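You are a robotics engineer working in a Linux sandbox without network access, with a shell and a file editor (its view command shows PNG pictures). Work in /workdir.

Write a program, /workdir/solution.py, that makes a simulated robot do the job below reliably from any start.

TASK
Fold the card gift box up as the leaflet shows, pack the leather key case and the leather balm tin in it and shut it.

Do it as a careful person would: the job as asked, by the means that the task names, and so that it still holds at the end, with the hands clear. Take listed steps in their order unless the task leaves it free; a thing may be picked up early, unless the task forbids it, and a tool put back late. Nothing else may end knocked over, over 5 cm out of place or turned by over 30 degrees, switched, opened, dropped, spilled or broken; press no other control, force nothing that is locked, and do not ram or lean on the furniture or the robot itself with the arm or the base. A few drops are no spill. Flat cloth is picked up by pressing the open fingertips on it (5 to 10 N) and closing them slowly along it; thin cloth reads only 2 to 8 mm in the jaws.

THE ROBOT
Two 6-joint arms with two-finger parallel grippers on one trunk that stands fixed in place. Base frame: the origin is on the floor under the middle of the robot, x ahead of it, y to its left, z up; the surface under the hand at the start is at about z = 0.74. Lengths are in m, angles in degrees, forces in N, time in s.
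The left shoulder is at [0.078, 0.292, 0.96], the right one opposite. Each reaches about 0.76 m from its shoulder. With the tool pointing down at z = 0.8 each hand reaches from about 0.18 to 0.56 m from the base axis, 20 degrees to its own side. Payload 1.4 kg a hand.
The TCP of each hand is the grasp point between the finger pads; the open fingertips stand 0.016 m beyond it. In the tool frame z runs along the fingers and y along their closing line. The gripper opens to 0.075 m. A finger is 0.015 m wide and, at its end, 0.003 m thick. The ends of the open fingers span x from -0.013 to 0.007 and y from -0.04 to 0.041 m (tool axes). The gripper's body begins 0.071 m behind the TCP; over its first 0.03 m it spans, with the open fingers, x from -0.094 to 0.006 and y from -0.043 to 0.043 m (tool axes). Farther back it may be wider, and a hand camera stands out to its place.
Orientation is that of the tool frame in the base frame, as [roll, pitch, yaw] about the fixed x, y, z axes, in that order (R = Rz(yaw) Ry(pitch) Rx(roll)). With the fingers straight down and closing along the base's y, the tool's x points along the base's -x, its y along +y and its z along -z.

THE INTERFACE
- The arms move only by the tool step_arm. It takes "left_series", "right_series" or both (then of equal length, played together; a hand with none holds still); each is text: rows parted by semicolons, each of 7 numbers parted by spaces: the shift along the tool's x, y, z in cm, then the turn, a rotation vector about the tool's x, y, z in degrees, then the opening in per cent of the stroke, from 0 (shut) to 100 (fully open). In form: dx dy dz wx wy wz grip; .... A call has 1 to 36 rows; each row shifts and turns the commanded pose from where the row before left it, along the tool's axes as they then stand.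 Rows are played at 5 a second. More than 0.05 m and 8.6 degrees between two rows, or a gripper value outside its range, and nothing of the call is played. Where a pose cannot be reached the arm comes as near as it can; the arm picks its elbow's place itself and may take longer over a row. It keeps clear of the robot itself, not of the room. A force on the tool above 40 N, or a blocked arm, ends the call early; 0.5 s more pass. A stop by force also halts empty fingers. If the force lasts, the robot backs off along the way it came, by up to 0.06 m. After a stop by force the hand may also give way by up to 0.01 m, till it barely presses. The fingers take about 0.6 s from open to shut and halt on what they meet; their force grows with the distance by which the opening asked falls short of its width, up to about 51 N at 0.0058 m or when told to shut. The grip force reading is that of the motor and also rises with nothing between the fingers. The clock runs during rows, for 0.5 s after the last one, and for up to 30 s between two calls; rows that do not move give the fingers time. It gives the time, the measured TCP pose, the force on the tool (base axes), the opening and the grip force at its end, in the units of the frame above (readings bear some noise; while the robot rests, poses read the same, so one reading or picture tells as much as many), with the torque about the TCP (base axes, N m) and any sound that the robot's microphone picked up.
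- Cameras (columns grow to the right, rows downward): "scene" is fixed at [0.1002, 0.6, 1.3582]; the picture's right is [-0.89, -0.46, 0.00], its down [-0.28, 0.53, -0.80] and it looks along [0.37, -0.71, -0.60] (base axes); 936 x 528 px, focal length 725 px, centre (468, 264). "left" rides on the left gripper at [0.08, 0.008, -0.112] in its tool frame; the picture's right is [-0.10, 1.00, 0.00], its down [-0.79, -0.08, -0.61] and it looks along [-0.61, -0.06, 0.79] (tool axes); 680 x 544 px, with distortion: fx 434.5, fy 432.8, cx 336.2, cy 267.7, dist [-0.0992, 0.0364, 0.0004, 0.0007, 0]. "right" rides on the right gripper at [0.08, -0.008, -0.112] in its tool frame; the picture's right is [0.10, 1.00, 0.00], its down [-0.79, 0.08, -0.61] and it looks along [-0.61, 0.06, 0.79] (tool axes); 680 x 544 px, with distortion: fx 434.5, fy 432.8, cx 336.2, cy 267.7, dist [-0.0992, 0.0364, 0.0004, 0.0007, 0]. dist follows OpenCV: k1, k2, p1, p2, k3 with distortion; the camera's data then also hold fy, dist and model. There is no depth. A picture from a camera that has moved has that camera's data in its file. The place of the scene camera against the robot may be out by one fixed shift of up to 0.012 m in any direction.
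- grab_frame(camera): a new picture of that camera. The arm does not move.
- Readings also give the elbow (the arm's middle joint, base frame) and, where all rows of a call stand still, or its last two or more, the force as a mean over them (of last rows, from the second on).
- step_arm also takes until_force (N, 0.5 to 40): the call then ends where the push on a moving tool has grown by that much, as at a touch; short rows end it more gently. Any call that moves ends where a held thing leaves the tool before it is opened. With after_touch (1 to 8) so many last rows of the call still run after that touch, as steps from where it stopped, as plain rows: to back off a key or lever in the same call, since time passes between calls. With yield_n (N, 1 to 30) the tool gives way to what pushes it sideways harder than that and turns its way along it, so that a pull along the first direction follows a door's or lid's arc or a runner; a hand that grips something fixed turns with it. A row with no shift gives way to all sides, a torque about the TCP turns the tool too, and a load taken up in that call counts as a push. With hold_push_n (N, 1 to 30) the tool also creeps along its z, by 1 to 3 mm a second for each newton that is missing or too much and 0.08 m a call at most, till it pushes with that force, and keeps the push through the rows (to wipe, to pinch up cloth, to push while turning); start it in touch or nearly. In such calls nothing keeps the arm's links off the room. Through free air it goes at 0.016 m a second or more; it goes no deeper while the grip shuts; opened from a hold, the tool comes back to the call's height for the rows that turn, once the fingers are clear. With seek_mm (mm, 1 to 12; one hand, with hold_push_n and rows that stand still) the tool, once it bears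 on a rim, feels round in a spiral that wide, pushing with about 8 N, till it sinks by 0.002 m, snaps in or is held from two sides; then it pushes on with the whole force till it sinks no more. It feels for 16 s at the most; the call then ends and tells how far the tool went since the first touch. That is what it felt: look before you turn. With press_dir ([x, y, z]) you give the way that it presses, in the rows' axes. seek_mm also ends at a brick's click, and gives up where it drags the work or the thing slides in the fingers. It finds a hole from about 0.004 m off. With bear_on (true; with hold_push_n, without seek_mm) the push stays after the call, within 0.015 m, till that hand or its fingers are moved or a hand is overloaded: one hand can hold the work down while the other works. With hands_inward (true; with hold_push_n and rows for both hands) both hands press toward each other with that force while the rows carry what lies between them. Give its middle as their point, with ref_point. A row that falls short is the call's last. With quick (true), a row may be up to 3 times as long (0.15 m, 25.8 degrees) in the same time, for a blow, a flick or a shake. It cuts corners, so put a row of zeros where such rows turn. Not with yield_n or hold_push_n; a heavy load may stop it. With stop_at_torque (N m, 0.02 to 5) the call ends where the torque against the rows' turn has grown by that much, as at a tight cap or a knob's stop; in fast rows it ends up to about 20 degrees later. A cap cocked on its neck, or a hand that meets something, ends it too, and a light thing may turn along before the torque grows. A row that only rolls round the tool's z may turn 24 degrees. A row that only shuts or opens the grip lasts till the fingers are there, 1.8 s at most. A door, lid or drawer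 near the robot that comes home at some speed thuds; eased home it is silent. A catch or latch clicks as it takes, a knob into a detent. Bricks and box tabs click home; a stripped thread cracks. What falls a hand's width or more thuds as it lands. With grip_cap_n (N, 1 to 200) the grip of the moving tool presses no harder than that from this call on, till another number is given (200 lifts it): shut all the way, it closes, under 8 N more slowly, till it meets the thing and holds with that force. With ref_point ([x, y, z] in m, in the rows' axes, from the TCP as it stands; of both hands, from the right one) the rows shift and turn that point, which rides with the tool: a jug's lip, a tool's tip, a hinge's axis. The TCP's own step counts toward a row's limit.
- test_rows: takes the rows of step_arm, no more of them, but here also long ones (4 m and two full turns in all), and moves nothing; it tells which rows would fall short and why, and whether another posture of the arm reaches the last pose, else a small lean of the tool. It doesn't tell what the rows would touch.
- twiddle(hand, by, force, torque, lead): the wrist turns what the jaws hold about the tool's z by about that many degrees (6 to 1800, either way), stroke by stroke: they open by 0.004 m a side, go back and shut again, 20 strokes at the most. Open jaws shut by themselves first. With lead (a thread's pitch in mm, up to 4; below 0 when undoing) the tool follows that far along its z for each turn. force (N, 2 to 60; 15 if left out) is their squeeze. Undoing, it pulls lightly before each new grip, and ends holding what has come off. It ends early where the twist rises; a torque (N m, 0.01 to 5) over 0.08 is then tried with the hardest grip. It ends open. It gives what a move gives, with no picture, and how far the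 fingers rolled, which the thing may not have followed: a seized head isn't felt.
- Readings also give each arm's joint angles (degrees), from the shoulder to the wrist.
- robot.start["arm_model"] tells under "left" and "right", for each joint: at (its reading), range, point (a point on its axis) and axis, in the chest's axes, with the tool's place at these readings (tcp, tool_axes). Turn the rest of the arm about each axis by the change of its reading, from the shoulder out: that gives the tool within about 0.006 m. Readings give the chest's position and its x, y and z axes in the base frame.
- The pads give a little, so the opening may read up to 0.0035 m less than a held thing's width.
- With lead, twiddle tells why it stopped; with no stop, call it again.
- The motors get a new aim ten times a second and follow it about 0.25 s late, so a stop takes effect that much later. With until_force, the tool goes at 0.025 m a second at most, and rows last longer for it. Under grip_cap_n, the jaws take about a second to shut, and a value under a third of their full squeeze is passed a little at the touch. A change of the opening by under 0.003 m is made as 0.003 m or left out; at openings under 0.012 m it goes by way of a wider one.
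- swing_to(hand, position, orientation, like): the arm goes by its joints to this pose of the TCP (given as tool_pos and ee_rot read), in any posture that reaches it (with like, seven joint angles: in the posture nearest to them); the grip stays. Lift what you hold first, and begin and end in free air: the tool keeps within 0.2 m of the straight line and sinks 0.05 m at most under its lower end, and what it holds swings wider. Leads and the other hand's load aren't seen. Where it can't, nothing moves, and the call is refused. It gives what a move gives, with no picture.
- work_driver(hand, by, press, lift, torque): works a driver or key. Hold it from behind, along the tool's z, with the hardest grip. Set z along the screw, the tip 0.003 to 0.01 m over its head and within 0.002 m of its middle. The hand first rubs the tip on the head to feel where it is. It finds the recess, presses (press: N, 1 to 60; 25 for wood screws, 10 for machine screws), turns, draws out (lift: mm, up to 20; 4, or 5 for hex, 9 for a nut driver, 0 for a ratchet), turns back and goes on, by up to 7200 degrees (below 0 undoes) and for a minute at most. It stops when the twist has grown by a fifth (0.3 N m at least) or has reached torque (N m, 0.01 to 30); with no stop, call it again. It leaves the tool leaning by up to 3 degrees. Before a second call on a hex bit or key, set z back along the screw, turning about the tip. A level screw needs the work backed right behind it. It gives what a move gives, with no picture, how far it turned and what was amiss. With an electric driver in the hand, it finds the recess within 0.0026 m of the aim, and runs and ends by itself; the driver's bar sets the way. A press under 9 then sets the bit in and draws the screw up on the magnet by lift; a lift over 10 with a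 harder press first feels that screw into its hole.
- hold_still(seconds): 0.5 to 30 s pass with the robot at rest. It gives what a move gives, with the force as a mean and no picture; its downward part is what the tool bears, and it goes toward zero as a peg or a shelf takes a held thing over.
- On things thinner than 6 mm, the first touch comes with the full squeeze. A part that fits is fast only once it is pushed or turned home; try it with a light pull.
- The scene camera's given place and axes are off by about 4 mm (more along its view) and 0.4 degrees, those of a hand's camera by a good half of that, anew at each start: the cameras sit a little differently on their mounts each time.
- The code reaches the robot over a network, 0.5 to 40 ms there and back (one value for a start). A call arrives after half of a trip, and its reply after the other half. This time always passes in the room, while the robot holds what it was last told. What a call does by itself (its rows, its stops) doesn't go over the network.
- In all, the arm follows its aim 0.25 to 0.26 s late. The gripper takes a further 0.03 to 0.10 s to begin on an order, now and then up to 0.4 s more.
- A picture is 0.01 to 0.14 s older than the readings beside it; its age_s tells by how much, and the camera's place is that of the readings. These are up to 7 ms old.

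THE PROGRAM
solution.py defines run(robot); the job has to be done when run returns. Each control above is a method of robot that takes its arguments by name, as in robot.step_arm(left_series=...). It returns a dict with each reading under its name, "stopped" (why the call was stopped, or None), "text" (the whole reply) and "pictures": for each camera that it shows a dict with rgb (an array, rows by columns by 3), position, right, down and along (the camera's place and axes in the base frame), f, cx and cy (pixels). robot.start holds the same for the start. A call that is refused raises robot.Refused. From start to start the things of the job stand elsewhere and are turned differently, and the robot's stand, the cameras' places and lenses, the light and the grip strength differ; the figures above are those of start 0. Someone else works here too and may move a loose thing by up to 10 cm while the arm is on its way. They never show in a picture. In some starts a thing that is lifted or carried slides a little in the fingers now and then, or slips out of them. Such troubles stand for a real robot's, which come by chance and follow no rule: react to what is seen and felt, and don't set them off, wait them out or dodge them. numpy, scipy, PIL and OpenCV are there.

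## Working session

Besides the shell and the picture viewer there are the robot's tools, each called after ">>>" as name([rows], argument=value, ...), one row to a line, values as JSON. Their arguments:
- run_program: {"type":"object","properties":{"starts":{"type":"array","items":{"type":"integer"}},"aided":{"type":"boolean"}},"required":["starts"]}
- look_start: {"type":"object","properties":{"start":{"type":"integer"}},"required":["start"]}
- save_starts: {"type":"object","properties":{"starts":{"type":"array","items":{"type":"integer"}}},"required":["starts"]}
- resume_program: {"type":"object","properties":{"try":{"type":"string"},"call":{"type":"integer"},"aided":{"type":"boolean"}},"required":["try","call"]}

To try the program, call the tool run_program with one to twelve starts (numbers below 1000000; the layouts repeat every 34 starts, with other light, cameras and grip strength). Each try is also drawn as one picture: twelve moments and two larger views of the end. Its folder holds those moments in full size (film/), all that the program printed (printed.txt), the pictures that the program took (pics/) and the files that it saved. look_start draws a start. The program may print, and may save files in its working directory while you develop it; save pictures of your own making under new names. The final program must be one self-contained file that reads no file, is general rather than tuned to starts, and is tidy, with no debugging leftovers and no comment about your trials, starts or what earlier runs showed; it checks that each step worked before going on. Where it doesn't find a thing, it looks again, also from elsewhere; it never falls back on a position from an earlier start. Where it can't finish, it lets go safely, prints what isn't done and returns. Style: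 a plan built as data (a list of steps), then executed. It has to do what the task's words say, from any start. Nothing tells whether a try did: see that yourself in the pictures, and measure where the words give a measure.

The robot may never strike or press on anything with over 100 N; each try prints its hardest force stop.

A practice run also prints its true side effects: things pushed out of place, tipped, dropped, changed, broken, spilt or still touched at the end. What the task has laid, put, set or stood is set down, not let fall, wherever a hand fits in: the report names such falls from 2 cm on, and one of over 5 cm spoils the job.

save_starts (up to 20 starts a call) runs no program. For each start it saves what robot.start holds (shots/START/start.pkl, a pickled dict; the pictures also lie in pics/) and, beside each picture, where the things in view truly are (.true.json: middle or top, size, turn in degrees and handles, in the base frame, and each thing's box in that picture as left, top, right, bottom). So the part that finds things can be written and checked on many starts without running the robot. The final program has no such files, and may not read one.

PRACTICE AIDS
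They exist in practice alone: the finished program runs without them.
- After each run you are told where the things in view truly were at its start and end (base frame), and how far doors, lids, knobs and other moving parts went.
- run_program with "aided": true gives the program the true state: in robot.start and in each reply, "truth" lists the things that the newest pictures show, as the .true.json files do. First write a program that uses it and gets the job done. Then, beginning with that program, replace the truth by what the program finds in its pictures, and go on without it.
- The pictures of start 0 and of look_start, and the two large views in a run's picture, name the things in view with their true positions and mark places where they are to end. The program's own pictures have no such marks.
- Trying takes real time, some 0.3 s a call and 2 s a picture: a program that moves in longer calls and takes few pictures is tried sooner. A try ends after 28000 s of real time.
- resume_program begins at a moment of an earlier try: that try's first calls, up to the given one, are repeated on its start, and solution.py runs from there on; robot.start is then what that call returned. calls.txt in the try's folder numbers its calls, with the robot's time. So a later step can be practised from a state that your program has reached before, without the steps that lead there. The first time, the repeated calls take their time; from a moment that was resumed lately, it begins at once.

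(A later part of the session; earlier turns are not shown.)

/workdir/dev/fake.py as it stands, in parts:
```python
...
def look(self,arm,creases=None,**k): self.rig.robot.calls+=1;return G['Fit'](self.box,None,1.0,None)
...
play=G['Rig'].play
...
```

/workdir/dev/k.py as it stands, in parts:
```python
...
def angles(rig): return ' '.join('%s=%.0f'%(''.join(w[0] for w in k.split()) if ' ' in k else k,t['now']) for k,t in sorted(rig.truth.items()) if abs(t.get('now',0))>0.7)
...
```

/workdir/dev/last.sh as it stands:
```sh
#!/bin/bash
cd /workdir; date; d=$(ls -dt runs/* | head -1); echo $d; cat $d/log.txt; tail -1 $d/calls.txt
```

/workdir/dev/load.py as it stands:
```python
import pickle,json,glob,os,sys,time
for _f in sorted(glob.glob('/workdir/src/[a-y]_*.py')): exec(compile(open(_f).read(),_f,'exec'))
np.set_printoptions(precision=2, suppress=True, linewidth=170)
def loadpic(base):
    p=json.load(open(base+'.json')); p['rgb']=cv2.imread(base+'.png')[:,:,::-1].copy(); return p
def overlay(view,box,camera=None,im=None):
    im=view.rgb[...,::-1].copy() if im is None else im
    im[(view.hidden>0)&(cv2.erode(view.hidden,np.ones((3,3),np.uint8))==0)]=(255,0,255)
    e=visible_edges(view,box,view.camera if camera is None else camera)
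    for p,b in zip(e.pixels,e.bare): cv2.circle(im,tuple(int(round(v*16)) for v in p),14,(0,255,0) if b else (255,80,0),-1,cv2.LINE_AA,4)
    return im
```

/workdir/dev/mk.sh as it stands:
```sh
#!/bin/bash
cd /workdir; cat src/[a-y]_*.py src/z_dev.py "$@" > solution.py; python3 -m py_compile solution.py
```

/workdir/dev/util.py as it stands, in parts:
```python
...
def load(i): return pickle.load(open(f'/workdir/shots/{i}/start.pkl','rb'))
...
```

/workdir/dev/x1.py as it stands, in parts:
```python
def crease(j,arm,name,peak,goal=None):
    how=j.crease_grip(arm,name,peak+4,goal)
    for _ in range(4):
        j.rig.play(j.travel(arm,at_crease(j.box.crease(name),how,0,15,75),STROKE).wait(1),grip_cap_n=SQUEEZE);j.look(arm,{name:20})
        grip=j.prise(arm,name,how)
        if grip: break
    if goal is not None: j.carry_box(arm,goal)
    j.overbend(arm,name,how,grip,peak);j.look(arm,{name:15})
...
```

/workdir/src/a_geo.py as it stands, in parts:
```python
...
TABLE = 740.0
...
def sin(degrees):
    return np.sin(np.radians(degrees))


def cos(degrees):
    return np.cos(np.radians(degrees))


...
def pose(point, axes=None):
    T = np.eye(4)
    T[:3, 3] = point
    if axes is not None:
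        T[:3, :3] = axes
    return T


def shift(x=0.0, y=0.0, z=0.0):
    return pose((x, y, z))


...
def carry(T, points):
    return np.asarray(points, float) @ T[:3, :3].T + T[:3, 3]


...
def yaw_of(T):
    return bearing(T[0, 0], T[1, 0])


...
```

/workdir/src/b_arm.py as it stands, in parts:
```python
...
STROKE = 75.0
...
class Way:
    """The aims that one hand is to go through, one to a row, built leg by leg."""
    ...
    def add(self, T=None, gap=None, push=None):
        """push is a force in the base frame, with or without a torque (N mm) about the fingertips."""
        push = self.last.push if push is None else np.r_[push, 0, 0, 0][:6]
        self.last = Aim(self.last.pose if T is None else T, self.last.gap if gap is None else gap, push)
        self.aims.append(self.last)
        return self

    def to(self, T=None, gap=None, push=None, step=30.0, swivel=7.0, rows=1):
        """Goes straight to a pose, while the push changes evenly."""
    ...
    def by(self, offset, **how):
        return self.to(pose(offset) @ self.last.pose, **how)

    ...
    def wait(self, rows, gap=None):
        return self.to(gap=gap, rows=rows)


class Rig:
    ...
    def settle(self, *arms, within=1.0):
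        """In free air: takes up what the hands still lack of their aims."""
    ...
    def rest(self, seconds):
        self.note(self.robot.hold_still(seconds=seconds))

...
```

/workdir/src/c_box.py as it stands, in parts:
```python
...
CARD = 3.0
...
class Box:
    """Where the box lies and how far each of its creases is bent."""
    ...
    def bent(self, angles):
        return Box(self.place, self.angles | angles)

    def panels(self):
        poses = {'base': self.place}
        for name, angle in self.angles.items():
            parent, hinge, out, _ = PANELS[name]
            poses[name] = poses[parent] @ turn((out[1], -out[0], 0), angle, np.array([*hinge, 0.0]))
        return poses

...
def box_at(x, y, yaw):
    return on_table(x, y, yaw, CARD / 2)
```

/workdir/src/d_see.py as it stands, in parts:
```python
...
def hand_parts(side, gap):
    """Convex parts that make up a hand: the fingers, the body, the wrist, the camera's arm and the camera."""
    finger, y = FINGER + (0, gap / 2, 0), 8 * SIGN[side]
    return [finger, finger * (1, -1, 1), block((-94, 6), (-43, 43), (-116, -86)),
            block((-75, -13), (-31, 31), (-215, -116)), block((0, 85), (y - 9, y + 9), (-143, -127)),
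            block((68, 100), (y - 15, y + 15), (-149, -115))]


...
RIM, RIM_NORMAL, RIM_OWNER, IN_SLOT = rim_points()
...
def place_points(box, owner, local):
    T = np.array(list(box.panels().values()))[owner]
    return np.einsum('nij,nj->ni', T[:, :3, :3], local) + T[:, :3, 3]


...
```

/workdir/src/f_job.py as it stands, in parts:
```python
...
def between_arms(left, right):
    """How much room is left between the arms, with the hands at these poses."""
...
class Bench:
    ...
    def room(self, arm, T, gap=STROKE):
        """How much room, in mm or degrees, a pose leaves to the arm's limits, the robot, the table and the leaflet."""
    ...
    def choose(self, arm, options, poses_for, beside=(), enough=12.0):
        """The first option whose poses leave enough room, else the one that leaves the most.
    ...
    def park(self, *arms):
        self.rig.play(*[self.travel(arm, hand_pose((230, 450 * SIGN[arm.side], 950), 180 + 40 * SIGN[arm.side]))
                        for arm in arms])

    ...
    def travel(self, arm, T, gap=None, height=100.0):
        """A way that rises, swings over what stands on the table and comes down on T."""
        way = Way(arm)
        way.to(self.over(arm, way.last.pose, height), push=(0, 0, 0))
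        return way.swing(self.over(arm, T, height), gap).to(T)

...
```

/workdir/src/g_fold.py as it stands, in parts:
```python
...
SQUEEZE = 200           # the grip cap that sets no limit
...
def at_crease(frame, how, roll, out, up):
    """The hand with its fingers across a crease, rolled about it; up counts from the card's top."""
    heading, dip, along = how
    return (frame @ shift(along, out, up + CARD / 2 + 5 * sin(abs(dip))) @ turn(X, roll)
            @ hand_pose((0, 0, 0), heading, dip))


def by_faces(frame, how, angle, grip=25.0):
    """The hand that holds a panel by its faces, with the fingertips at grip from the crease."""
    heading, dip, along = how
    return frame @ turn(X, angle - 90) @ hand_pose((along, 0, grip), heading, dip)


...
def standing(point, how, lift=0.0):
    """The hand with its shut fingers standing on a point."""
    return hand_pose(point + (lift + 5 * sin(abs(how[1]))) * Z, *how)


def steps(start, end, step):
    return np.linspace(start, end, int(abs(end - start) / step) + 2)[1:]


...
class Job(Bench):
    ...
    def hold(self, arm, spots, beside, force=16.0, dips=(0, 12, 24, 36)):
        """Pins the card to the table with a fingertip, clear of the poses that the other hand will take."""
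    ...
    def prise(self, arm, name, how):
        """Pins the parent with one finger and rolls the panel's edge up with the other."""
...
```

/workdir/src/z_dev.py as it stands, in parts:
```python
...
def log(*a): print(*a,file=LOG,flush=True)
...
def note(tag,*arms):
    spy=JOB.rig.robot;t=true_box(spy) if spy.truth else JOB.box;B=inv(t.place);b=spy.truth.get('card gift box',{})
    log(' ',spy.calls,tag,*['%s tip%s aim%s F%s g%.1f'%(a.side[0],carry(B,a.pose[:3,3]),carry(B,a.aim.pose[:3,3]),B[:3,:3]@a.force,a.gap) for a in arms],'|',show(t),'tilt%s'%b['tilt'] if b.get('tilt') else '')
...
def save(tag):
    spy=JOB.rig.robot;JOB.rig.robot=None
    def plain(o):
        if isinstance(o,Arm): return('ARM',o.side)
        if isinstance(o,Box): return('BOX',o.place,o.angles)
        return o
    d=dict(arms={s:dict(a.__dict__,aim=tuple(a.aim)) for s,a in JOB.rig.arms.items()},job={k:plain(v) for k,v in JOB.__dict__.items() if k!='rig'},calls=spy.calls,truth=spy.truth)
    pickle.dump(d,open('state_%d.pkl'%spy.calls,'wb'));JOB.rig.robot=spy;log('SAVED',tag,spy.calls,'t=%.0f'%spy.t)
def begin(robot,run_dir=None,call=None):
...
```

```bash
cd /workdir && cat > src/h_front.py <<'EOF'
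def rolled_front(box, front, over):
    """The box with its front wall raised, and the wall's top and the inner wall rolled over by so much in all."""
    return box.bent({'front': front, 'top': over / 2, 'inner': over / 2})


def raising(box, how, grip, front):
    """The hand that holds the inner wall by its faces while the front wall rises under it."""
    over = 90 - 0.75 * front
    return by_faces(rolled_front(box, front, over).crease('inner'), how, over / 2, grip - 6)


def rolling(box, how, front, over, off=0.0):
    """Pose, gap and push of the hand whose inner finger rolls the inner wall over, while the outer backs the front."""
    frame, panel = box.crease('front'), rolled_front(box, front, over).panels()['inner']
    _, out, up = carry(inv(frame) @ panel, (0, -156, -CARD / 2 - off))
    lean = np.interp(over, (60, 90, 120, 150), (38, 26, 13, 0))
    out, up = out + np.interp(over, (60, 120), (3, 0)), up - CARD / 2
    gap = np.clip((np.interp(over, (60, 90), (8, 2)) - out) / cos(lean), 0, 45) if over > 60 else 45
    T = at_crease(frame, how, -lean, out + gap / 2 * cos(lean), up - gap / 2 * sin(lean))
    push = panel[:3, 2] * np.interp(over, (40, 90), (4, 8))
    return T, gap, push * (1, 1, 0) * np.interp(over, (70, 100), (1, 0)) + Z * min(push[2], -4 * (over > 90))


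EOF
cat > dev/x3.py <<'EOF'
def experiment(robot):
    j=begin(robot,'023_start9',139);L,R=j.left,j.right
    j.rig.play(Way(L).to(push=0*Z,rows=2).by(70*Z));j.park(R)
    def poses(how): 
        f=j.box.crease('top')
        return [at_crease(f,how,0,25,0),at_crease(f,how,44,20,20),raising(j.box,how,35,0),raising(j.box,how,35,90)]+[rolling(j.box,how,*a)[0] for a in((55,40),(90,60),(90,120),(90,180))]
    how=j.choose(L,[(h,d,0) for d in(10,0,20,-10) for h in(0,180)],poses)
    for _ in range(3):
        j.rig.play(j.travel(L,at_crease(j.box.crease('top'),how,0,15,75),STROKE).wait(1),grip_cap_n=SQUEEZE);j.look(L,{'top':20})
        j.box.angles['top']+=j.box.angles['inner'];j.box.angles['inner']=0
        grip=j.prise(L,'top',how)
        if grip: break
    log('grip',grip);save('inner up')
    j.stances=lambda arm,p,dips:[(yaw_of(j.box.place)+90,d) for d in dips]
    j.hold(R,[(0,y) for y in(20,30,40,50)],[raising(j.box,how,grip,a) for a in(0,45,90)],22,(36,44));del j.stances
    inward=j.box.place[:3,1]
    for a0,a1 in((0,30),(30,60),(60,93)):
        w=Way(L)
        for a in steps(a0,a1,6): w.add(raising(j.box,how,grip,a),push=inward*9*sin(a)-2*Z)
        j.rig.play(w.wait(1));note('raise',L,R)
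    j.rig.rest(5)
    w=Way(L)
    for a in steps(93,60,8): w.add(raising(j.box,how,grip,a),push=0*Z)
    j.rig.play(w.to(gap=45,rows=3).to(w.last.pose@shift(z=-45)));note('released',L,R)
    j.rig.play(Way(R).to(push=0*Z,rows=2).to(R.aim.pose@shift(z=-90)))
    j.look(L,{'front':15,'top':15,'inner':15})
    j.how=how;save('front raised')
    P=[rolling(j.box,how,*a)[0] for a in((90,60),(90,120),(90,180))]
    j.hold(R,[(0,100),(0,130),(0,160)],P,20)
    f0,o0=j.box.angles['front'],j.box.angles['top']+j.box.angles['inner']
    T,g,p=rolling(j.box,how,f0,o0,18)
    j.rig.play(Way(L).by(10*Z).to(pose(50*Z)@T,g).to(T));note('behind',L)
    w=Way(L).to(rolling(j.box,how,f0,o0)[0],step=8)
    for s in steps(0,1,.15): w.add(*rolling(j.box,how,f0+(90-f0)*s,o0+(max(o0,55)-o0)*s))
    j.rig.play(w.wait(1));note('pushed',L,R);o=max(o0,55)
    for o1 in(90,120,150,180):
        w=Way(L)
        for a in steps(o,o1,7): w.add(*rolling(j.box,how,90,a))
        j.rig.play(w.wait(1));note('roll%d'%o1,L,R);o=o1
    j.rig.play(Way(L).to(gap=0,rows=5));note('squeezed',L,R)
    j.rig.play(Way(L).to(gap=40,push=0*Z,rows=3).by(80*Z),Way(R).to(push=0*Z,rows=3).by(80*Z));note('free',L,R)
    j.look(L,{'front':5,'top':5,'inner':5});save('front')
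EOF
dev/mk.sh dev/x3.py && python3 dev/fake.py 9
```

```text
   chose l [180  20   0] room 18
grip 32.76506105645797
SAVED inner up 150 t=25
Traceback (most recent call last):
  File "solution.py", line 1158, in run
    try: experiment(robot)
         ~~~~~~~~~~^^^^^^^
  File "solution.py", line 1174, in experiment
    j.hold(R,[(0,y) for y in(20,30,40,50)],[raising(j.box,how,grip,a) for a in(0,45,90)],22,(36,44));del j.stances
    ~~~~~~^^^^^^^^^^^^^^^^^^^^^^^^^^^^^^^^^^^^^^^^^^^^^^^^^^^^^^^^^^^^^^^^^^^^^^^^^^^^^^^^^^^^^^^^^^
  File "solution.py", line 912, in hold
    chosen = self.choose(arm, options, lambda option: [standing(np.array(option[:3]), option[3:])], beside)
  File "solution.py", line 1132, in choose
    o=Job.choose(self,arm,options,poses_for,beside,**k)
  File "solution.py", line 742, in choose
    raise Failure('the %s hand cannot reach there' % arm.side)
Failure: the right hand cannot reach there
```

```bash
cd /workdir && cat > tmp/t.py <<'EOF'
exec(open('/workdir/dev/load.py').read())
import pickle
class R: start=pickle.load(open('/workdir/shots/9/start.pkl','rb'))
j=Job(R);j.leaflet_x=648;L,Rr=j.left,j.right
for place in [(399,-49,190),(400,0,180),(400,-50,180),(400,0,170),(400,0,195),(380,30,180)]:
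  j.box=Box(box_at(*place));print(place)
  for how in [(180,20,0),(180,0,0),(0,0,0),(0,-15,0)]:
    f=j.box.crease('top')
    P=[at_crease(f,how,0,25,0),at_crease(f,how,44,20,20),raising(j.box,how,35,0),raising(j.box,how,35,90)]+[rolling(j.box,how,*a)[0] for a in((55,40),(90,60),(90,120),(90,180))]
    print('  ',how,[round(j.room(L,T)) for T in P],end=' | ')
    for y,d in((30,36),(50,36),(30,50)):
        H=standing(carry(j.box.place,(0,y,1.5)),(place[2]+90,d))
        print((y,d),round(j.room(Rr,H)),[round(between_arms(T,H)) for T in P[2:4]],end='')
    print()
EOF
python3 tmp/t.py
```

```text
(399, -49, 190)
   (180, 20, 0) [73, 7, 81, 14, 71, 82, 89, 91] | (30, 36) 34 [44, -44](50, 36) 34 [60, -34](30, 50) -2 [67, -21]
   (180, 0, 0) [83, -25, 80, -27, 103, 97, 97, 70] | (30, 36) 34 [39, -35](50, 36) 34 [56, -28](30, 50) -2 [64, -12]
   (0, 0, 0) [-13, -5, -11, -3, -18, -10, -7, -6] | (30, 36) 34 [38, -39](50, 36) 34 [55, -35](30, 50) -2 [63, -37]
   (0, -15, 0) [-8, 13, -6, 8, -7, 0, -1, -1] | (30, 36) 34 [46, -31](50, 36) 34 [61, -26](30, 50) -2 [69, -15]
(400, 0, 180)
   (180, 20, 0) [73, 45, 103, 55, 92, 93, 100, 91] | (30, 36) 34 [49, -39](50, 36) 34 [66, -37](30, 50) -2 [72, -19]
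   (180, 0, 0) [83, -3, 80, -5, 101, 97, 92, 75] | (30, 36) 34 [46, -31](50, 36) 34 [62, -19](30, 50) -2 [71, -2]
   (0, 0, 0) [-34, -8, -31, -13, -45, -33, -26, -23] | (30, 36) 34 [41, -38](50, 36) 34 [58, -39](30, 50) -2 [66, -15]
   (0, -15, 0) [-31, -11, -27, -12, -31, -20, -20, -19] | (30, 36) 34 [37, -24](50, 36) 34 [54, -11](30, 50) -2 [62, -4]
(400, -50, 180)
   (180, 20, 0) [73, 30, 103, 32, 97, 93, 100, 91] | (30, 36) 34 [46, -39](50, 36) 34 [63, -37](30, 50) -2 [70, -16]
   (180, 0, 0) [83, -21, 72, -29, 103, 97, 85, 63] | (30, 36) 34 [43, -32](50, 36) 34 [59, -23](30, 50) -2 [67, -2]
   (0, 0, 0) [-27, -4, -24, -9, -34, -24, -20, -18] | (30, 36) 34 [40, -37](50, 36) 34 [57, -35](30, 50) -2 [65, -21]
   (0, -15, 0) [-23, -6, -21, -8, -22, -13, -14, -14] | (30, 36) 34 [38, -26](50, 36) 34 [54, -14](30, 50) -2 [62, -4]
(400, 0, 170)
   (180, 20, 0) [73, 45, 103, 71, 99, 93, 100, 91] | (30, 36) 34 [56, -41](50, 36) 34 [72, -40](30, 50) -2 [79, -18]
   (180, 0, 0) [83, 6, 72, -1, 82, 97, 81, 70] | (30, 36) 34 [52, -36](50, 36) 34 [69, -18](30, 50) -2 [77, -2]
   (0, 0, 0) [-47, -20, -44, -23, -60, -48, -38, -35] | (30, 36) 34 [45, -37](50, 36) 34 [62, -26](30, 50) -2 [71, -7]
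   (0, -15, 0) [-45, -26, -42, -25, -46, -34, -33, -33] | (30, 36) 34 [39, -24](50, 36) 34 [57, -11](30, 50) -2 [65, -4]
(400, 0, 195)
   (180, 20, 0) [67, 24, 72, 31, 58, 74, 85, 88] | (30, 36) 34 [44, -43](50, 36) 34 [60, -35](30, 50) -2 [67, -17]
   (180, 0, 0) [83, -8, 90, -7, 96, 97, 106, 83] | (30, 36) 34 [39, -36](50, 36) 34 [56, -30](30, 50) -2 [64, -19]
   (0, 0, 0) [-13, 6, -11, 4, -19, -10, -7, -5] | (30, 36) 34 [39, -38](50, 36) 34 [55, -34](30, 50) -2 [63, -35]
   (0, -15, 0) [-7, 16, -5, 11, -7, 0, 0, 0] | (30, 36) 34 [47, -37](50, 36) 34 [62, -32](30, 50) -2 [69, -16]
(380, 30, 180)
   (180, 20, 0) [73, 45, 85, 68, 81, 83, 85, 85] | (30, 36) 34 [51, -36](50, 36) 34 [67, -36](30, 50) -2 [74, -19]
   (180, 0, 0) [83, 18, 89, 17, 101, 97, 101, 87] | (30, 36) 34 [48, -33](50, 36) 34 [64, -18](30, 50) -2 [72, -2]
   (0, 0, 0) [-37, -9, -34, -14, -51, -37, -28, -25] | (30, 36) 34 [41, -35](50, 36) 34 [58, -32](30, 50) -2 [67, -12]
   (0, -15, 0) [-34, -12, -30, -13, -36, -23, -22, -21] | (30, 36) 34 [37, -24](50, 36) 34 [54, -11](30, 50) -2 [62, -4]
```

```bash
cd /workdir && sed -i 's/over = 90 - 0.75 \* front/over = 90 - front/' src/h_front.py && cat > tmp/t.py <<'EOF'
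exec(open('/workdir/dev/load.py').read())
import pickle
class R: start=pickle.load(open('/workdir/shots/9/start.pkl','rb'))
j=Job(R);j.leaflet_x=648;L,Rr=j.left,j.right
from scipy.spatial import ConvexHull
def card_room(box,side,T,gap,names=None):
    P=carry(inv(T),place_points(box,RIM_OWNER,RIM));keep=place_points(box,RIM_OWNER,RIM)[:,2]>TABLE+12
    return min((P[keep]@e[:,:3].T+e[:,3]).max(1).min() for e in(ConvexHull(p).equations for p in hand_parts(side,gap)))-1.5
for place in [(399,-49,190),(400,0,180),(400,-50,180),(380,0,170)]:
  j.box=Box(box_at(*place),{k+s:88 for k in('side','front ear','back ear') for s in '+-'});print(place)
  for how in [(180,20,0),(180,10,0)]:
    f=j.box.crease('top')
    P=[at_crease(f,how,0,25,0),at_crease(f,how,44,20,20),raising(j.box,how,35,0),raising(j.box,how,35,70),raising(j.box,how,35,90)]+[rolling(j.box,how,*a)[0] for a in((55,40),(90,60),(90,120),(90,150),(90,180))]
    print('  ',how,[round(j.room(L,T)) for T in P])
    for x,y,hd,d,r in((0,12,0,0,25),(0,12,0,0,-25),(0,12,0,15,-25),(0,20,0,15,-25),(0,20,0,15,-20),(0,12,0,15,-30),(0,50,90,36,0),(0,40,90,42,0)):
        H=standing(carry(j.box.place,(x,y,1.5)),(place[2]+hd,d,r))
        print('      ',(x,y,hd,d,r),round(j.room(Rr,H)),'card',round(card_room(j.box,'right',H,0)),[round(between_arms(T,H)) for T in P[2:]])
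EOF
python3 tmp/t.py
```

```text
(399, -49, 190)
   (180, 20, 0) [73, 7, 81, 93, 91, 71, 82, 89, 93, 91]
       (0, 12, 0, 0, 25) 29 card 7 [-42, -39, -39, -16, -38, -42, -43, -44]
       (0, 12, 0, 0, -25) 57 card 4 [61, 36, 20, 98, 43, 24, 3, 7]
       (0, 12, 0, 15, -25) 54 card 10 [60, 26, 9, 98, 44, 18, -1, 4]
       (0, 20, 0, 15, -25) 54 card 5 [66, 34, 17, 106, 51, 25, 6, 12]
       (0, 20, 0, 15, -20) 60 card 10 [54, 19, 3, 98, 44, 17, -4, 2]
       (0, 12, 0, 15, -30) 47 card 4 [69, 40, 23, 106, 51, 26, 6, 12]
       (0, 50, 90, 36, 0) 34 card 15 [60, 50, 36, 122, 71, 27, 2, 4]
       (0, 40, 90, 42, 0) 19 card 14 [61, 52, 37, 126, 71, 30, 6, 7]
   (180, 10, 0) [82, -11, 102, 76, 70, 89, 96, 104, 88, 93]
       (0, 12, 0, 0, 25) 29 card 7 [-42, -41, -41, -19, -41, -42, -44, -42]
       (0, 12, 0, 0, -25) 57 card 4 [59, 32, 16, 99, 44, 24, 4, 8]
       (0, 12, 0, 15, -25) 54 card 10 [56, 25, 8, 98, 45, 22, -8, 0]
       (0, 20, 0, 15, -25) 54 card 5 [64, 33, 16, 106, 52, 29, 1, 9]
       (0, 20, 0, 15, -20) 60 card 10 [49, 16, -1, 98, 44, 15, -13, -5]
       (0, 12, 0, 15, -30) 47 card 4 [68, 41, 23, 106, 52, 29, 7, 13]
       (0, 50, 90, 36, 0) 34 card 15 [59, 52, 36, 123, 71, 27, 1, 3]
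       (0, 40, 90, 42, 0) 19 card 14 [60, 53, 39, 126, 71, 30, 5, 7]
(400, 0, 180)
   (180, 20, 0) [73, 45, 103, 110, 107, 92, 93, 100, 97, 91]
       (0, 12, 0, 0, 25) -21 card 7 [-41, -43, -44, -15, -36, -42, -41, -42]
       (0, 12, 0, 0, -25) 57 card 4 [64, 33, 15, 98, 43, 21, -2, 6]
       (0, 12, 0, 15, -25) 54 card 10 [52, 26, 9, 98, 44, 16, -16, -8]
       (0, 20, 0, 15, -25) 54 card 5 [60, 33, 16, 106, 51, 24, -8, 0]
       (0, 20, 0, 15, -20) 60 card 10 [44, 16, 0, 98, 44, 11, -22, -14]
       (0, 12, 0, 15, -30) 47 card 4 [68, 43, 26, 106, 51, 26, -1, 6]
       (0, 50, 90, 36, 0) 34 card 15 [66, 50, 34, 122, 71, 27, 6, 7]
       (0, 40, 90, 42, 0) 19 card 14 [67, 52, 37, 126, 71, 30, 9, 11]
   (180, 10, 0) [82, 27, 109, 85, 80, 102, 96, 104, 100, 100]
       (0, 12, 0, 0, 25) -21 card 7 [-43, -41, -41, -16, -40, -42, -42, -42]
       (0, 12, 0, 0, -25) 57 card 4 [56, 22, 4, 99, 44, 16, -3, 3]
       (0, 12, 0, 15, -25) 54 card 10 [53, 26, 10, 98, 45, 15, -12, -10]
       (0, 20, 0, 15, -25) 54 card 5 [61, 35, 18, 106, 52, 24, -6, -2]
       (0, 20, 0, 15, -20) 60 card 10 [46, 19, 2, 98, 44, 9, -18, -17]
       (0, 12, 0, 15, -30) 47 card 4 [68, 42, 25, 106, 52, 29, 2, 5]
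       (0, 50, 90, 36, 0) 34 card 15 [63, 52, 37, 123, 71, 27, 3, 6]
       (0, 40, 90, 42, 0) 19 card 14 [65, 53, 39, 126, 71, 30, 7, 9]
(400, -50, 180)
   (180, 20, 0) [73, 30, 103, 102, 96, 97, 93, 100, 97, 91]
       (0, 12, 0, 0, 25) 16 card 7 [-41, -42, -40, -21, -40, -42, -41, -43]
       (0, 12, 0, 0, -25) 57 card 4 [64, 35, 16, 98, 43, 24, 3, 7]
       (0, 12, 0, 15, -25) 54 card 10 [53, 24, 6, 98, 44, 18, -8, -2]
       (0, 20, 0, 15, -25) 54 card 5 [61, 32, 14, 106, 51, 25, -1, 6]
       (0, 20, 0, 15, -20) 60 card 10 [45, 15, -1, 98, 44, 13, -15, -8]
       (0, 12, 0, 15, -30) 47 card 4 [69, 41, 22, 106, 51, 26, 6, 12]
       (0, 50, 90, 36, 0) 34 card 15 [63, 50, 33, 122, 71, 27, 5, 6]
       (0, 40, 90, 42, 0) 19 card 14 [64, 52, 37, 126, 71, 30, 8, 10]
   (180, 10, 0) [82, -3, 101, 75, 70, 102, 96, 104, 88, 92]
       (0, 12, 0, 0, 25) 16 card 7 [-41, -42, -43, -23, -40, -42, -42, -43]
       (0, 12, 0, 0, -25) 57 card 4 [60, 25, 9, 99, 44, 19, 0, 6]
       (0, 12, 0, 15, -25) 54 card 10 [53, 29, 12, 98, 45, 19, -13, -8]
       (0, 20, 0, 15, -25) 54 card 5 [62, 36, 19, 106, 52, 27, -5, 0]
       (0, 20, 0, 15, -20) 60 card 10 [45, 20, 3, 98, 44, 12, -19, -16]
       (0, 12, 0, 15, -30) 47 card 4 [70, 45, 28, 106, 52, 29, 1, 8]
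       (0, 50, 90, 36, 0) 34 card 15 [62, 52, 34, 123, 71, 27, 2, 4]
       (0, 40, 90, 42, 0) 19 card 14 [63, 53, 39, 126, 71, 30, 5, 7]
(380, 0, 170)
   (180, 20, 0) [73, 45, 103, 106, 104, 99, 93, 99, 96, 91]
       (0, 12, 0, 0, 25) -12 card 7 [-43, -42, -43, -23, -41, -39, -42, -43]
       (0, 12, 0, 0, -25) 57 card 4 [58, 29, 12, 98, 43, 14, -9, -1]
       (0, 12, 0, 15, -25) 54 card 10 [53, 22, 6, 98, 44, 11, -13, -9]
       (0, 20, 0, 15, -25) 54 card 5 [61, 30, 13, 106, 51, 19, -6, -3]
       (0, 20, 0, 15, -20) 60 card 10 [46, 15, -1, 98, 44, 5, -20, -16]
       (0, 12, 0, 15, -30) 47 card 4 [68, 37, 21, 106, 51, 24, 1, 4]
       (0, 50, 90, 36, 0) 34 card 15 [71, 50, 35, 122, 71, 27, 10, 12]
       (0, 40, 90, 42, 0) 19 card 14 [72, 52, 37, 126, 71, 30, 13, 15]
   (180, 10, 0) [82, 48, 110, 87, 83, 102, 96, 104, 104, 100]
       (0, 12, 0, 0, 25) -12 card 7 [-42, -40, -42, -22, -43, -43, -42, -42]
       (0, 12, 0, 0, -25) 57 card 4 [55, 27, 8, 99, 44, 9, -14, -8]
       (0, 12, 0, 15, -25) 54 card 10 [58, 20, 3, 98, 45, 12, -7, -3]
       (0, 20, 0, 15, -25) 54 card 5 [66, 29, 11, 106, 52, 20, -1, 4]
       (0, 20, 0, 15, -20) 60 card 10 [51, 13, -4, 98, 44, 6, -13, -9]
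       (0, 12, 0, 15, -30) 47 card 4 [72, 35, 18, 106, 52, 25, 6, 11]
       (0, 50, 90, 36, 0) 34 card 15 [68, 52, 34, 123, 71, 27, 6, 8]
       (0, 40, 90, 42, 0) 19 card 14 [69, 53, 39, 126, 71, 30, 10, 11]
```

```bash
cd /workdir && sed -i 's/(38, 26, 13, 0))/(38, 26, 14, 5))/' src/h_front.py && cat > dev/x3.py <<'EOF'
def pin(j,arm,spot,how,force):
    point=carry(j.box.place,(*spot,CARD/2));how=(yaw_of(j.box.place)+how[0],*how[1:])
    j.rig.play(j.travel(arm,standing(point,how)@shift(z=-75),0).to(standing(point,how,8),step=20))
    j.rig.settle(arm,within=2)
    j.rig.play(Way(arm).to(standing(point,how),rows=2).to(push=-force*Z,rows=3));note('holding',arm)
def experiment(robot):
    j=begin(robot,'023_start9',139);L,R=j.left,j.right
    j.rig.play(Way(L).to(push=0*Z,rows=2).by(70*Z));j.park(R)
    def poses(how): 
        f=j.box.crease('top')
        return [at_crease(f,how,0,25,0),at_crease(f,how,44,20,20),raising(j.box,how,35,0),raising(j.box,how,35,90)]+[rolling(j.box,how,*a)[0] for a in((55,40),(90,60),(90,120),(90,180))]
    how=j.choose(L,[(h,d,0) for d in(10,0,20,-10) for h in(0,180)],poses)
    for _ in range(3):
        j.rig.play(j.travel(L,at_crease(j.box.crease('top'),how,0,15,75),STROKE).wait(1),grip_cap_n=SQUEEZE);j.look(L,{'top':20})
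        j.box.angles['top']+=j.box.angles['inner'];j.box.angles['inner']=0
        grip=j.prise(L,'top',how)
        if grip: break
    log('grip',grip);j.how,j.grip=how,grip;save('inner up')
    pin(j,R,(0,45),(90,40),24)
    inward=j.box.place[:3,1]
    for a0,a1 in((0,30),(30,60),(60,92)):
        w=Way(L)
        for a in steps(a0,a1,6): w.add(raising(j.box,how,grip,a),push=inward*9*sin(a)-2*Z)
        j.rig.play(w.wait(1));note('raise',L,R)
    j.rig.rest(5)
    w=Way(L)
    for a in steps(92,60,8): w.add(raising(j.box,how,grip,a),push=0*Z)
    j.rig.play(w.to(gap=45,rows=3).to(w.last.pose@shift(z=-45)));note('released',L,R)
    j.look(L,{'front':15,'top':15,'inner':15})
    save('front raised')
    f0,o0=j.box.angles['front'],j.box.angles['top']+j.box.angles['inner']
    T,g,p=rolling(j.box,how,f0,o0,18)
    j.rig.play(Way(L).by(10*Z).to(pose(50*Z)@T,g).to(T));note('behind',L)
    w=Way(L).to(rolling(j.box,how,f0,o0)[0],step=8)
    for s in steps(0,1,.15): w.add(*rolling(j.box,how,f0+(90-f0)*s,o0+(max(o0,20)-o0)*s))
    j.rig.play(w.wait(1));note('pushed',L,R);o=max(o0,20)
    for o1 in(55,90,120,150,180):
        w=Way(L)
        for a in steps(o,o1,7): w.add(*rolling(j.box,how,90,a))
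        j.rig.play(w.wait(1));note('roll%d'%o1,L,R);o=o1
    j.rig.play(Way(L).to(gap=0,rows=5));note('squeezed',L,R)
    j.rig.play(Way(L).to(gap=40,push=0*Z,rows=3).by(80*Z),Way(R).to(push=0*Z,rows=3).to(R.aim.pose@shift(z=-80)));note('free',L,R)
    j.look(L,{'front':5,'top':5,'inner':5});save('front')
EOF
dev/mk.sh dev/x3.py && python3 dev/fake.py 9
```

```text
   chose l [180  20   0] room 18
grip 32.76506105645797
SAVED inner up 150 t=25
SAVED front raised 158 t=46
SAVED front 168 t=63
```

>>> resume_program(try="023_start9", call=139, aided=true)

```text
start 9: the program ran to its end; ended at 388 s after 32 calls; force stops 2, the hardest at 42 N; side effects: none; picture: runs/024_start9/film.png
truly, at the start (base frame, m): card gift box middle [0.448, -0.058, 0.741], turned 148.0 degrees; leather key case middle [0.567, 0.209, 0.75], turned -21.0 degrees; card gift box inside top [0.447, -0.059, 0.743], turned 148.0 degrees; leather balm tin middle [0.443, 0.249, 0.75], turned -82.0 degrees; card gift box lid flap middle [0.311, -0.28, 0.741], turned to 0.0 degrees (shut 90.0, open 0.0); card gift box left lid wing middle [0.438, -0.266, 0.741], turned to 0.0 degrees (shut 90.0, open 0.0); card gift box lid middle [0.354, -0.21, 0.741], turned to -0.0 degrees (shut 90.0, open 0.0); card gift box right lid wing middle [0.267, -0.16, 0.741], turned to 0.0 degrees (shut 90.0, open 0.0); card gift box back wall middle [0.4, -0.136, 0.741], turned to -0.0 degrees (shut 90.0, open 0.0); card gift box left back ear middle [0.495, -0.195, 0.741], turned to 0.0 degrees (shut 90.0, open 0.0); card gift box right back ear middle [0.305, -0.077, 0.741], turned to 0.0 degrees (shut 90.0, open 0.0)
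truly, at the end (base frame, m): card gift box middle [0.421, -0.14, 0.741], turned -172.0 degrees; leather key case middle [0.457, 0.365, 0.75], turned -41.0 degrees; card gift box inside top [0.421, -0.141, 0.743], turned -172.0 degrees; card gift box inner wall middle [0.401, 0.005, 0.756], turned to 24.3 degrees (shut 90.0, open 0.0); card gift box wall top middle [0.404, -0.02, 0.743], turned to 5.6 degrees (shut 90.0, open 0.0); card gift box front wall middle [0.408, -0.048, 0.742], turned to 1.0 degrees (shut 90.0, open 0.0); card gift box right front ear middle [0.352, -0.084, 0.771], turned to 87.7 degrees (shut 90.0, open 0.0); card gift box left front ear middle [0.47, -0.066, 0.769], turned to 84.7 degrees (shut 90.0, open 0.0); card gift box right back ear middle [0.369, -0.212, 0.771], turned to 87.5 degrees (shut 90.0, open 0.0); card gift box back wall middle [0.434, -0.231, 0.742], turned to 0.0 degrees (shut 90.0, open 0.0); card gift box left back ear middle [0.489, -0.196, 0.769], turned to 85.8 degrees (shut 90.0, open 0.0); card gift box lid middle [0.446, -0.317, 0.742], turned to -0.0 degrees (shut 90.0, open 0.0); card gift box right side middle [0.332, -0.152, 0.767], turned to 82.1 degrees (shut 90.0, open 0.0); card gift box left side middle [0.508, -0.128, 0.767], turned to 86.0 degrees (shut 90.0, open 0.0); card gift box right lid wing middle [0.346, -0.334, 0.742], turned to 0.1 degrees (shut 90.0, open 0.0); card gift box left lid wing middle [0.546, -0.306, 0.742], turned to 0.1 degrees (shut 90.0, open 0.0)
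truly, parts that move: card gift box lid flap turns from 90 (shut) to 0 (open) degrees: 0 at the start, 0 to 0.3 on the way, 0.3 at the end; card gift box left lid wing turns from 90 (shut) to 0 (open) degrees: 0 at the start, 0 to 0.1 on the way, 0.1 at the end; card gift box lid turns from 90 (shut) to 0 (open) degrees: -0 at the start, -0.2 to 0.5 on the way, -0 at the end; card gift box right lid wing turns from 90 (shut) to 0 (open) degrees: 0 at the start, 0 to 0.1 on the way, 0.1 at the end; card gift box back wall turns from 90 (shut) to 0 (open) degrees: -0 at the start, -0.5 to 0.5 on the way, 0 at the end; card gift box left back ear turns from 90 (shut) to 0 (open) degrees: 0 at the start, -27.8 to 148.7 on the way, 85.8 at the end; card gift box right back ear turns from 90 (shut) to 0 (open) degrees: 0 at the start, -24 to 151.7 on the way, 87.5 at the end; card gift box right front ear turns from 90 (shut) to 0 (open) degrees: -0 at the start, -23.7 to 151.5 on the way, 87.7 at the end
```

```bash
cd /workdir && dev/last.sh
```

```text
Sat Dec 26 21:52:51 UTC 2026
runs/024_start9
   chose l [180  20   0] room 18
  143 look l 0.90 398.8 -49.9 189.9  | true 399.0 -49.4 190.3 
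  149 pinched l tip[   5.8 -141.4   -1.3] aim[  -0.3 -139.4    1.3] F[-0.1 -2.7 22.4] g65.1 | 398.0 -45.6 190.3 s+=84 fe+=88 be+=89 s-=85 fe-=86 be-=87 
  150 prised l tip[   7.8 -125.3   14.9] aim[  -0.9 -136.9   23.5] F[ 2.4 -6.6 19.1] g46.8 | 398.2 -48.2 190.5 to=3 in=3 s+=84 fe+=96 be+=88 s-=88 fe-=93 be-=87 
  151 unrolled l tip[   6.7 -145.6    0.8] aim[  -1.  -148.7    2.6] F[ 0.7 -0.  11.8] g64.7 | 398.2 -48.2 190.5 to=3 in=3 s+=82 fe+=89 be+=88 s-=87 fe-=86 be-=87 
  152 gripped l tip[   5.2 -154.4   34.3] aim[   3.2 -142.1   32.6] F[ 0.6 -4.6  8.5] g6.6 | 403.4 -73.4 189.0 to=15 in=33 s+=82 fe+=88 be+=88 s-=86 fe-=85 be-=86 
  154 look l 0.21 392.8 -42.9 189.1  | true 408.2 -108.8 190.7 to=5
  159 pinched l tip[   6.8 -136.2   -1.5] aim[   0.1 -133.6    1. ] F[ 1.2 -3.7 22.4] g63.2 | 407.8 -106.0 190.8 to=5 in=24 s+=82 fe+=88 be+=88 s-=86 fe-=85 be-=86 
   STOP 160 stopped in row 7 (left hand): the force on the tool passed its limit at 41 N (the readings are from after the stop); the commanded pose is now the measured one
  160 prised l tip[   3.4 -137.6   21. ] aim[   4.2 -137.1   21. ] F[-4.   7.2  0.3] g54.6 | 414.4 -121.2 189.8 to=8 in=33 s+=82 fe+=88 be+=88 s-=86 fe-=85 be-=86 
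  162 look l 0.70 415.5 -122.3 189.6 to=28 | true 414.4 -121.4 189.8 to=6
  168 pinched l tip[   8.9 -134.2   -2. ] aim[   0.2 -133.5    1.8] F[ 0.4 -4.7 22.9] g64.7 | 414.0 -119.4 189.7 to=5 in=26 s+=82 fe+=88 be+=88 s-=86 fe-=85 be-=86 
   STOP 169 stopped in row 6 (left hand): the force on the tool passed its limit at 42 N (the readings are from after the stop); the commanded pose is now the measured one
  169 prised l tip[   0.9 -127.4   25.2] aim[   1.7 -126.8   25.1] F[  5.9 -12.4   1.3] g58.5 | 420.0 -135.0 187.9 to=11 in=40 s+=82 fe+=88 be+=88 s-=86 fe-=85 be-=86 
grip None
SAVED inner up 169 t=382
   STOP 170 stopped in row 21 (left hand): the arm was blocked (arm near the other arm); the commanded pose is now the measured one
   TEXT 171 right hand out of reach, approached as far as the arm can: row 1 (row 1: the arm would meet the other arm; short by 0.006 m and 1.0 degrees)
  171 holding r tip[14.5 99.3 91.4] aim[14.5 98.3 91.3] F[-6.8  2.9 -0.5] g0.0 | 421.0 -140.0 187.9 fr=1 to=6 in=24 s+=82 fe+=88 be+=88 s-=86 fe-=85 be-=86 
Traceback (most recent call last):
  File "solution.py", line 1158, in run
    try: experiment(robot)
         ~~~~~~~~~~^^^^^^^
  File "solution.py", line 1182, in experiment
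    for a in steps(a0,a1,6): w.add(raising(j.box,how,grip,a),push=inward*9*sin(a)-2*Z)
                                   ~~~~~~~^^^^^^^^^^^^^^^^^^
  File "solution.py", line 1066, in raising
    return by_faces(rolled_front(box, front, over).crease('inner'), how, over / 2, grip - 6)
                                                                                   ~~~~~^~~
TypeError: unsupported operand type(s) for -: 'NoneType' and 'int'

171 387.6 s step_arm
```

```bash
cd /workdir && ls runs | tail -3 && cat runs/024_start9/calls.txt | tail -35 && ls runs/024_start9/film runs/024_start9/pics
```

```text
022_start9
023_start9
024_start9
137 329.2 s step_arm
138 330.5 s step_arm
139 330.6 s grab_frame
140 332.1 s step_arm
141 335.9 s step_arm
142 340.3 s step_arm
143 340.3 s grab_frame
144 341.9 s step_arm
145 342.9 s step_arm
146 343.8 s step_arm
147 344.7 s step_arm
148 346.7 s step_arm
149 348.4 s step_arm
150 352.2 s step_arm
151 354.3 s step_arm
152 358.3 s step_arm
153 360.0 s step_arm
154 360.1 s grab_frame
155 361.9 s step_arm
156 362.8 s step_arm
157 363.7 s step_arm
158 365.7 s step_arm
159 367.4 s step_arm
160 369.4 s step_arm
161 372.3 s step_arm
162 372.4 s grab_frame
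163 373.9 s step_arm
164 374.9 s step_arm
165 375.8 s step_arm
166 376.8 s step_arm
167 378.7 s step_arm
168 380.5 s step_arm
169 382.2 s step_arm
170 386.9 s step_arm
171 387.6 s step_arm
runs/024_start9/film:
00_67s.png
01_80s.png
02_105s.png
03_119s.png
04_145s.png
05_166s.png
06_200s.png
07_226s.png
08_272s.png
09_305s.png
10_362s.png
11_388s.png

runs/024_start9/pics:
175_right.json
175_right.png
179_left.json
179_left.png
191_left.json
191_left.png
200_left.json
200_left.png
```

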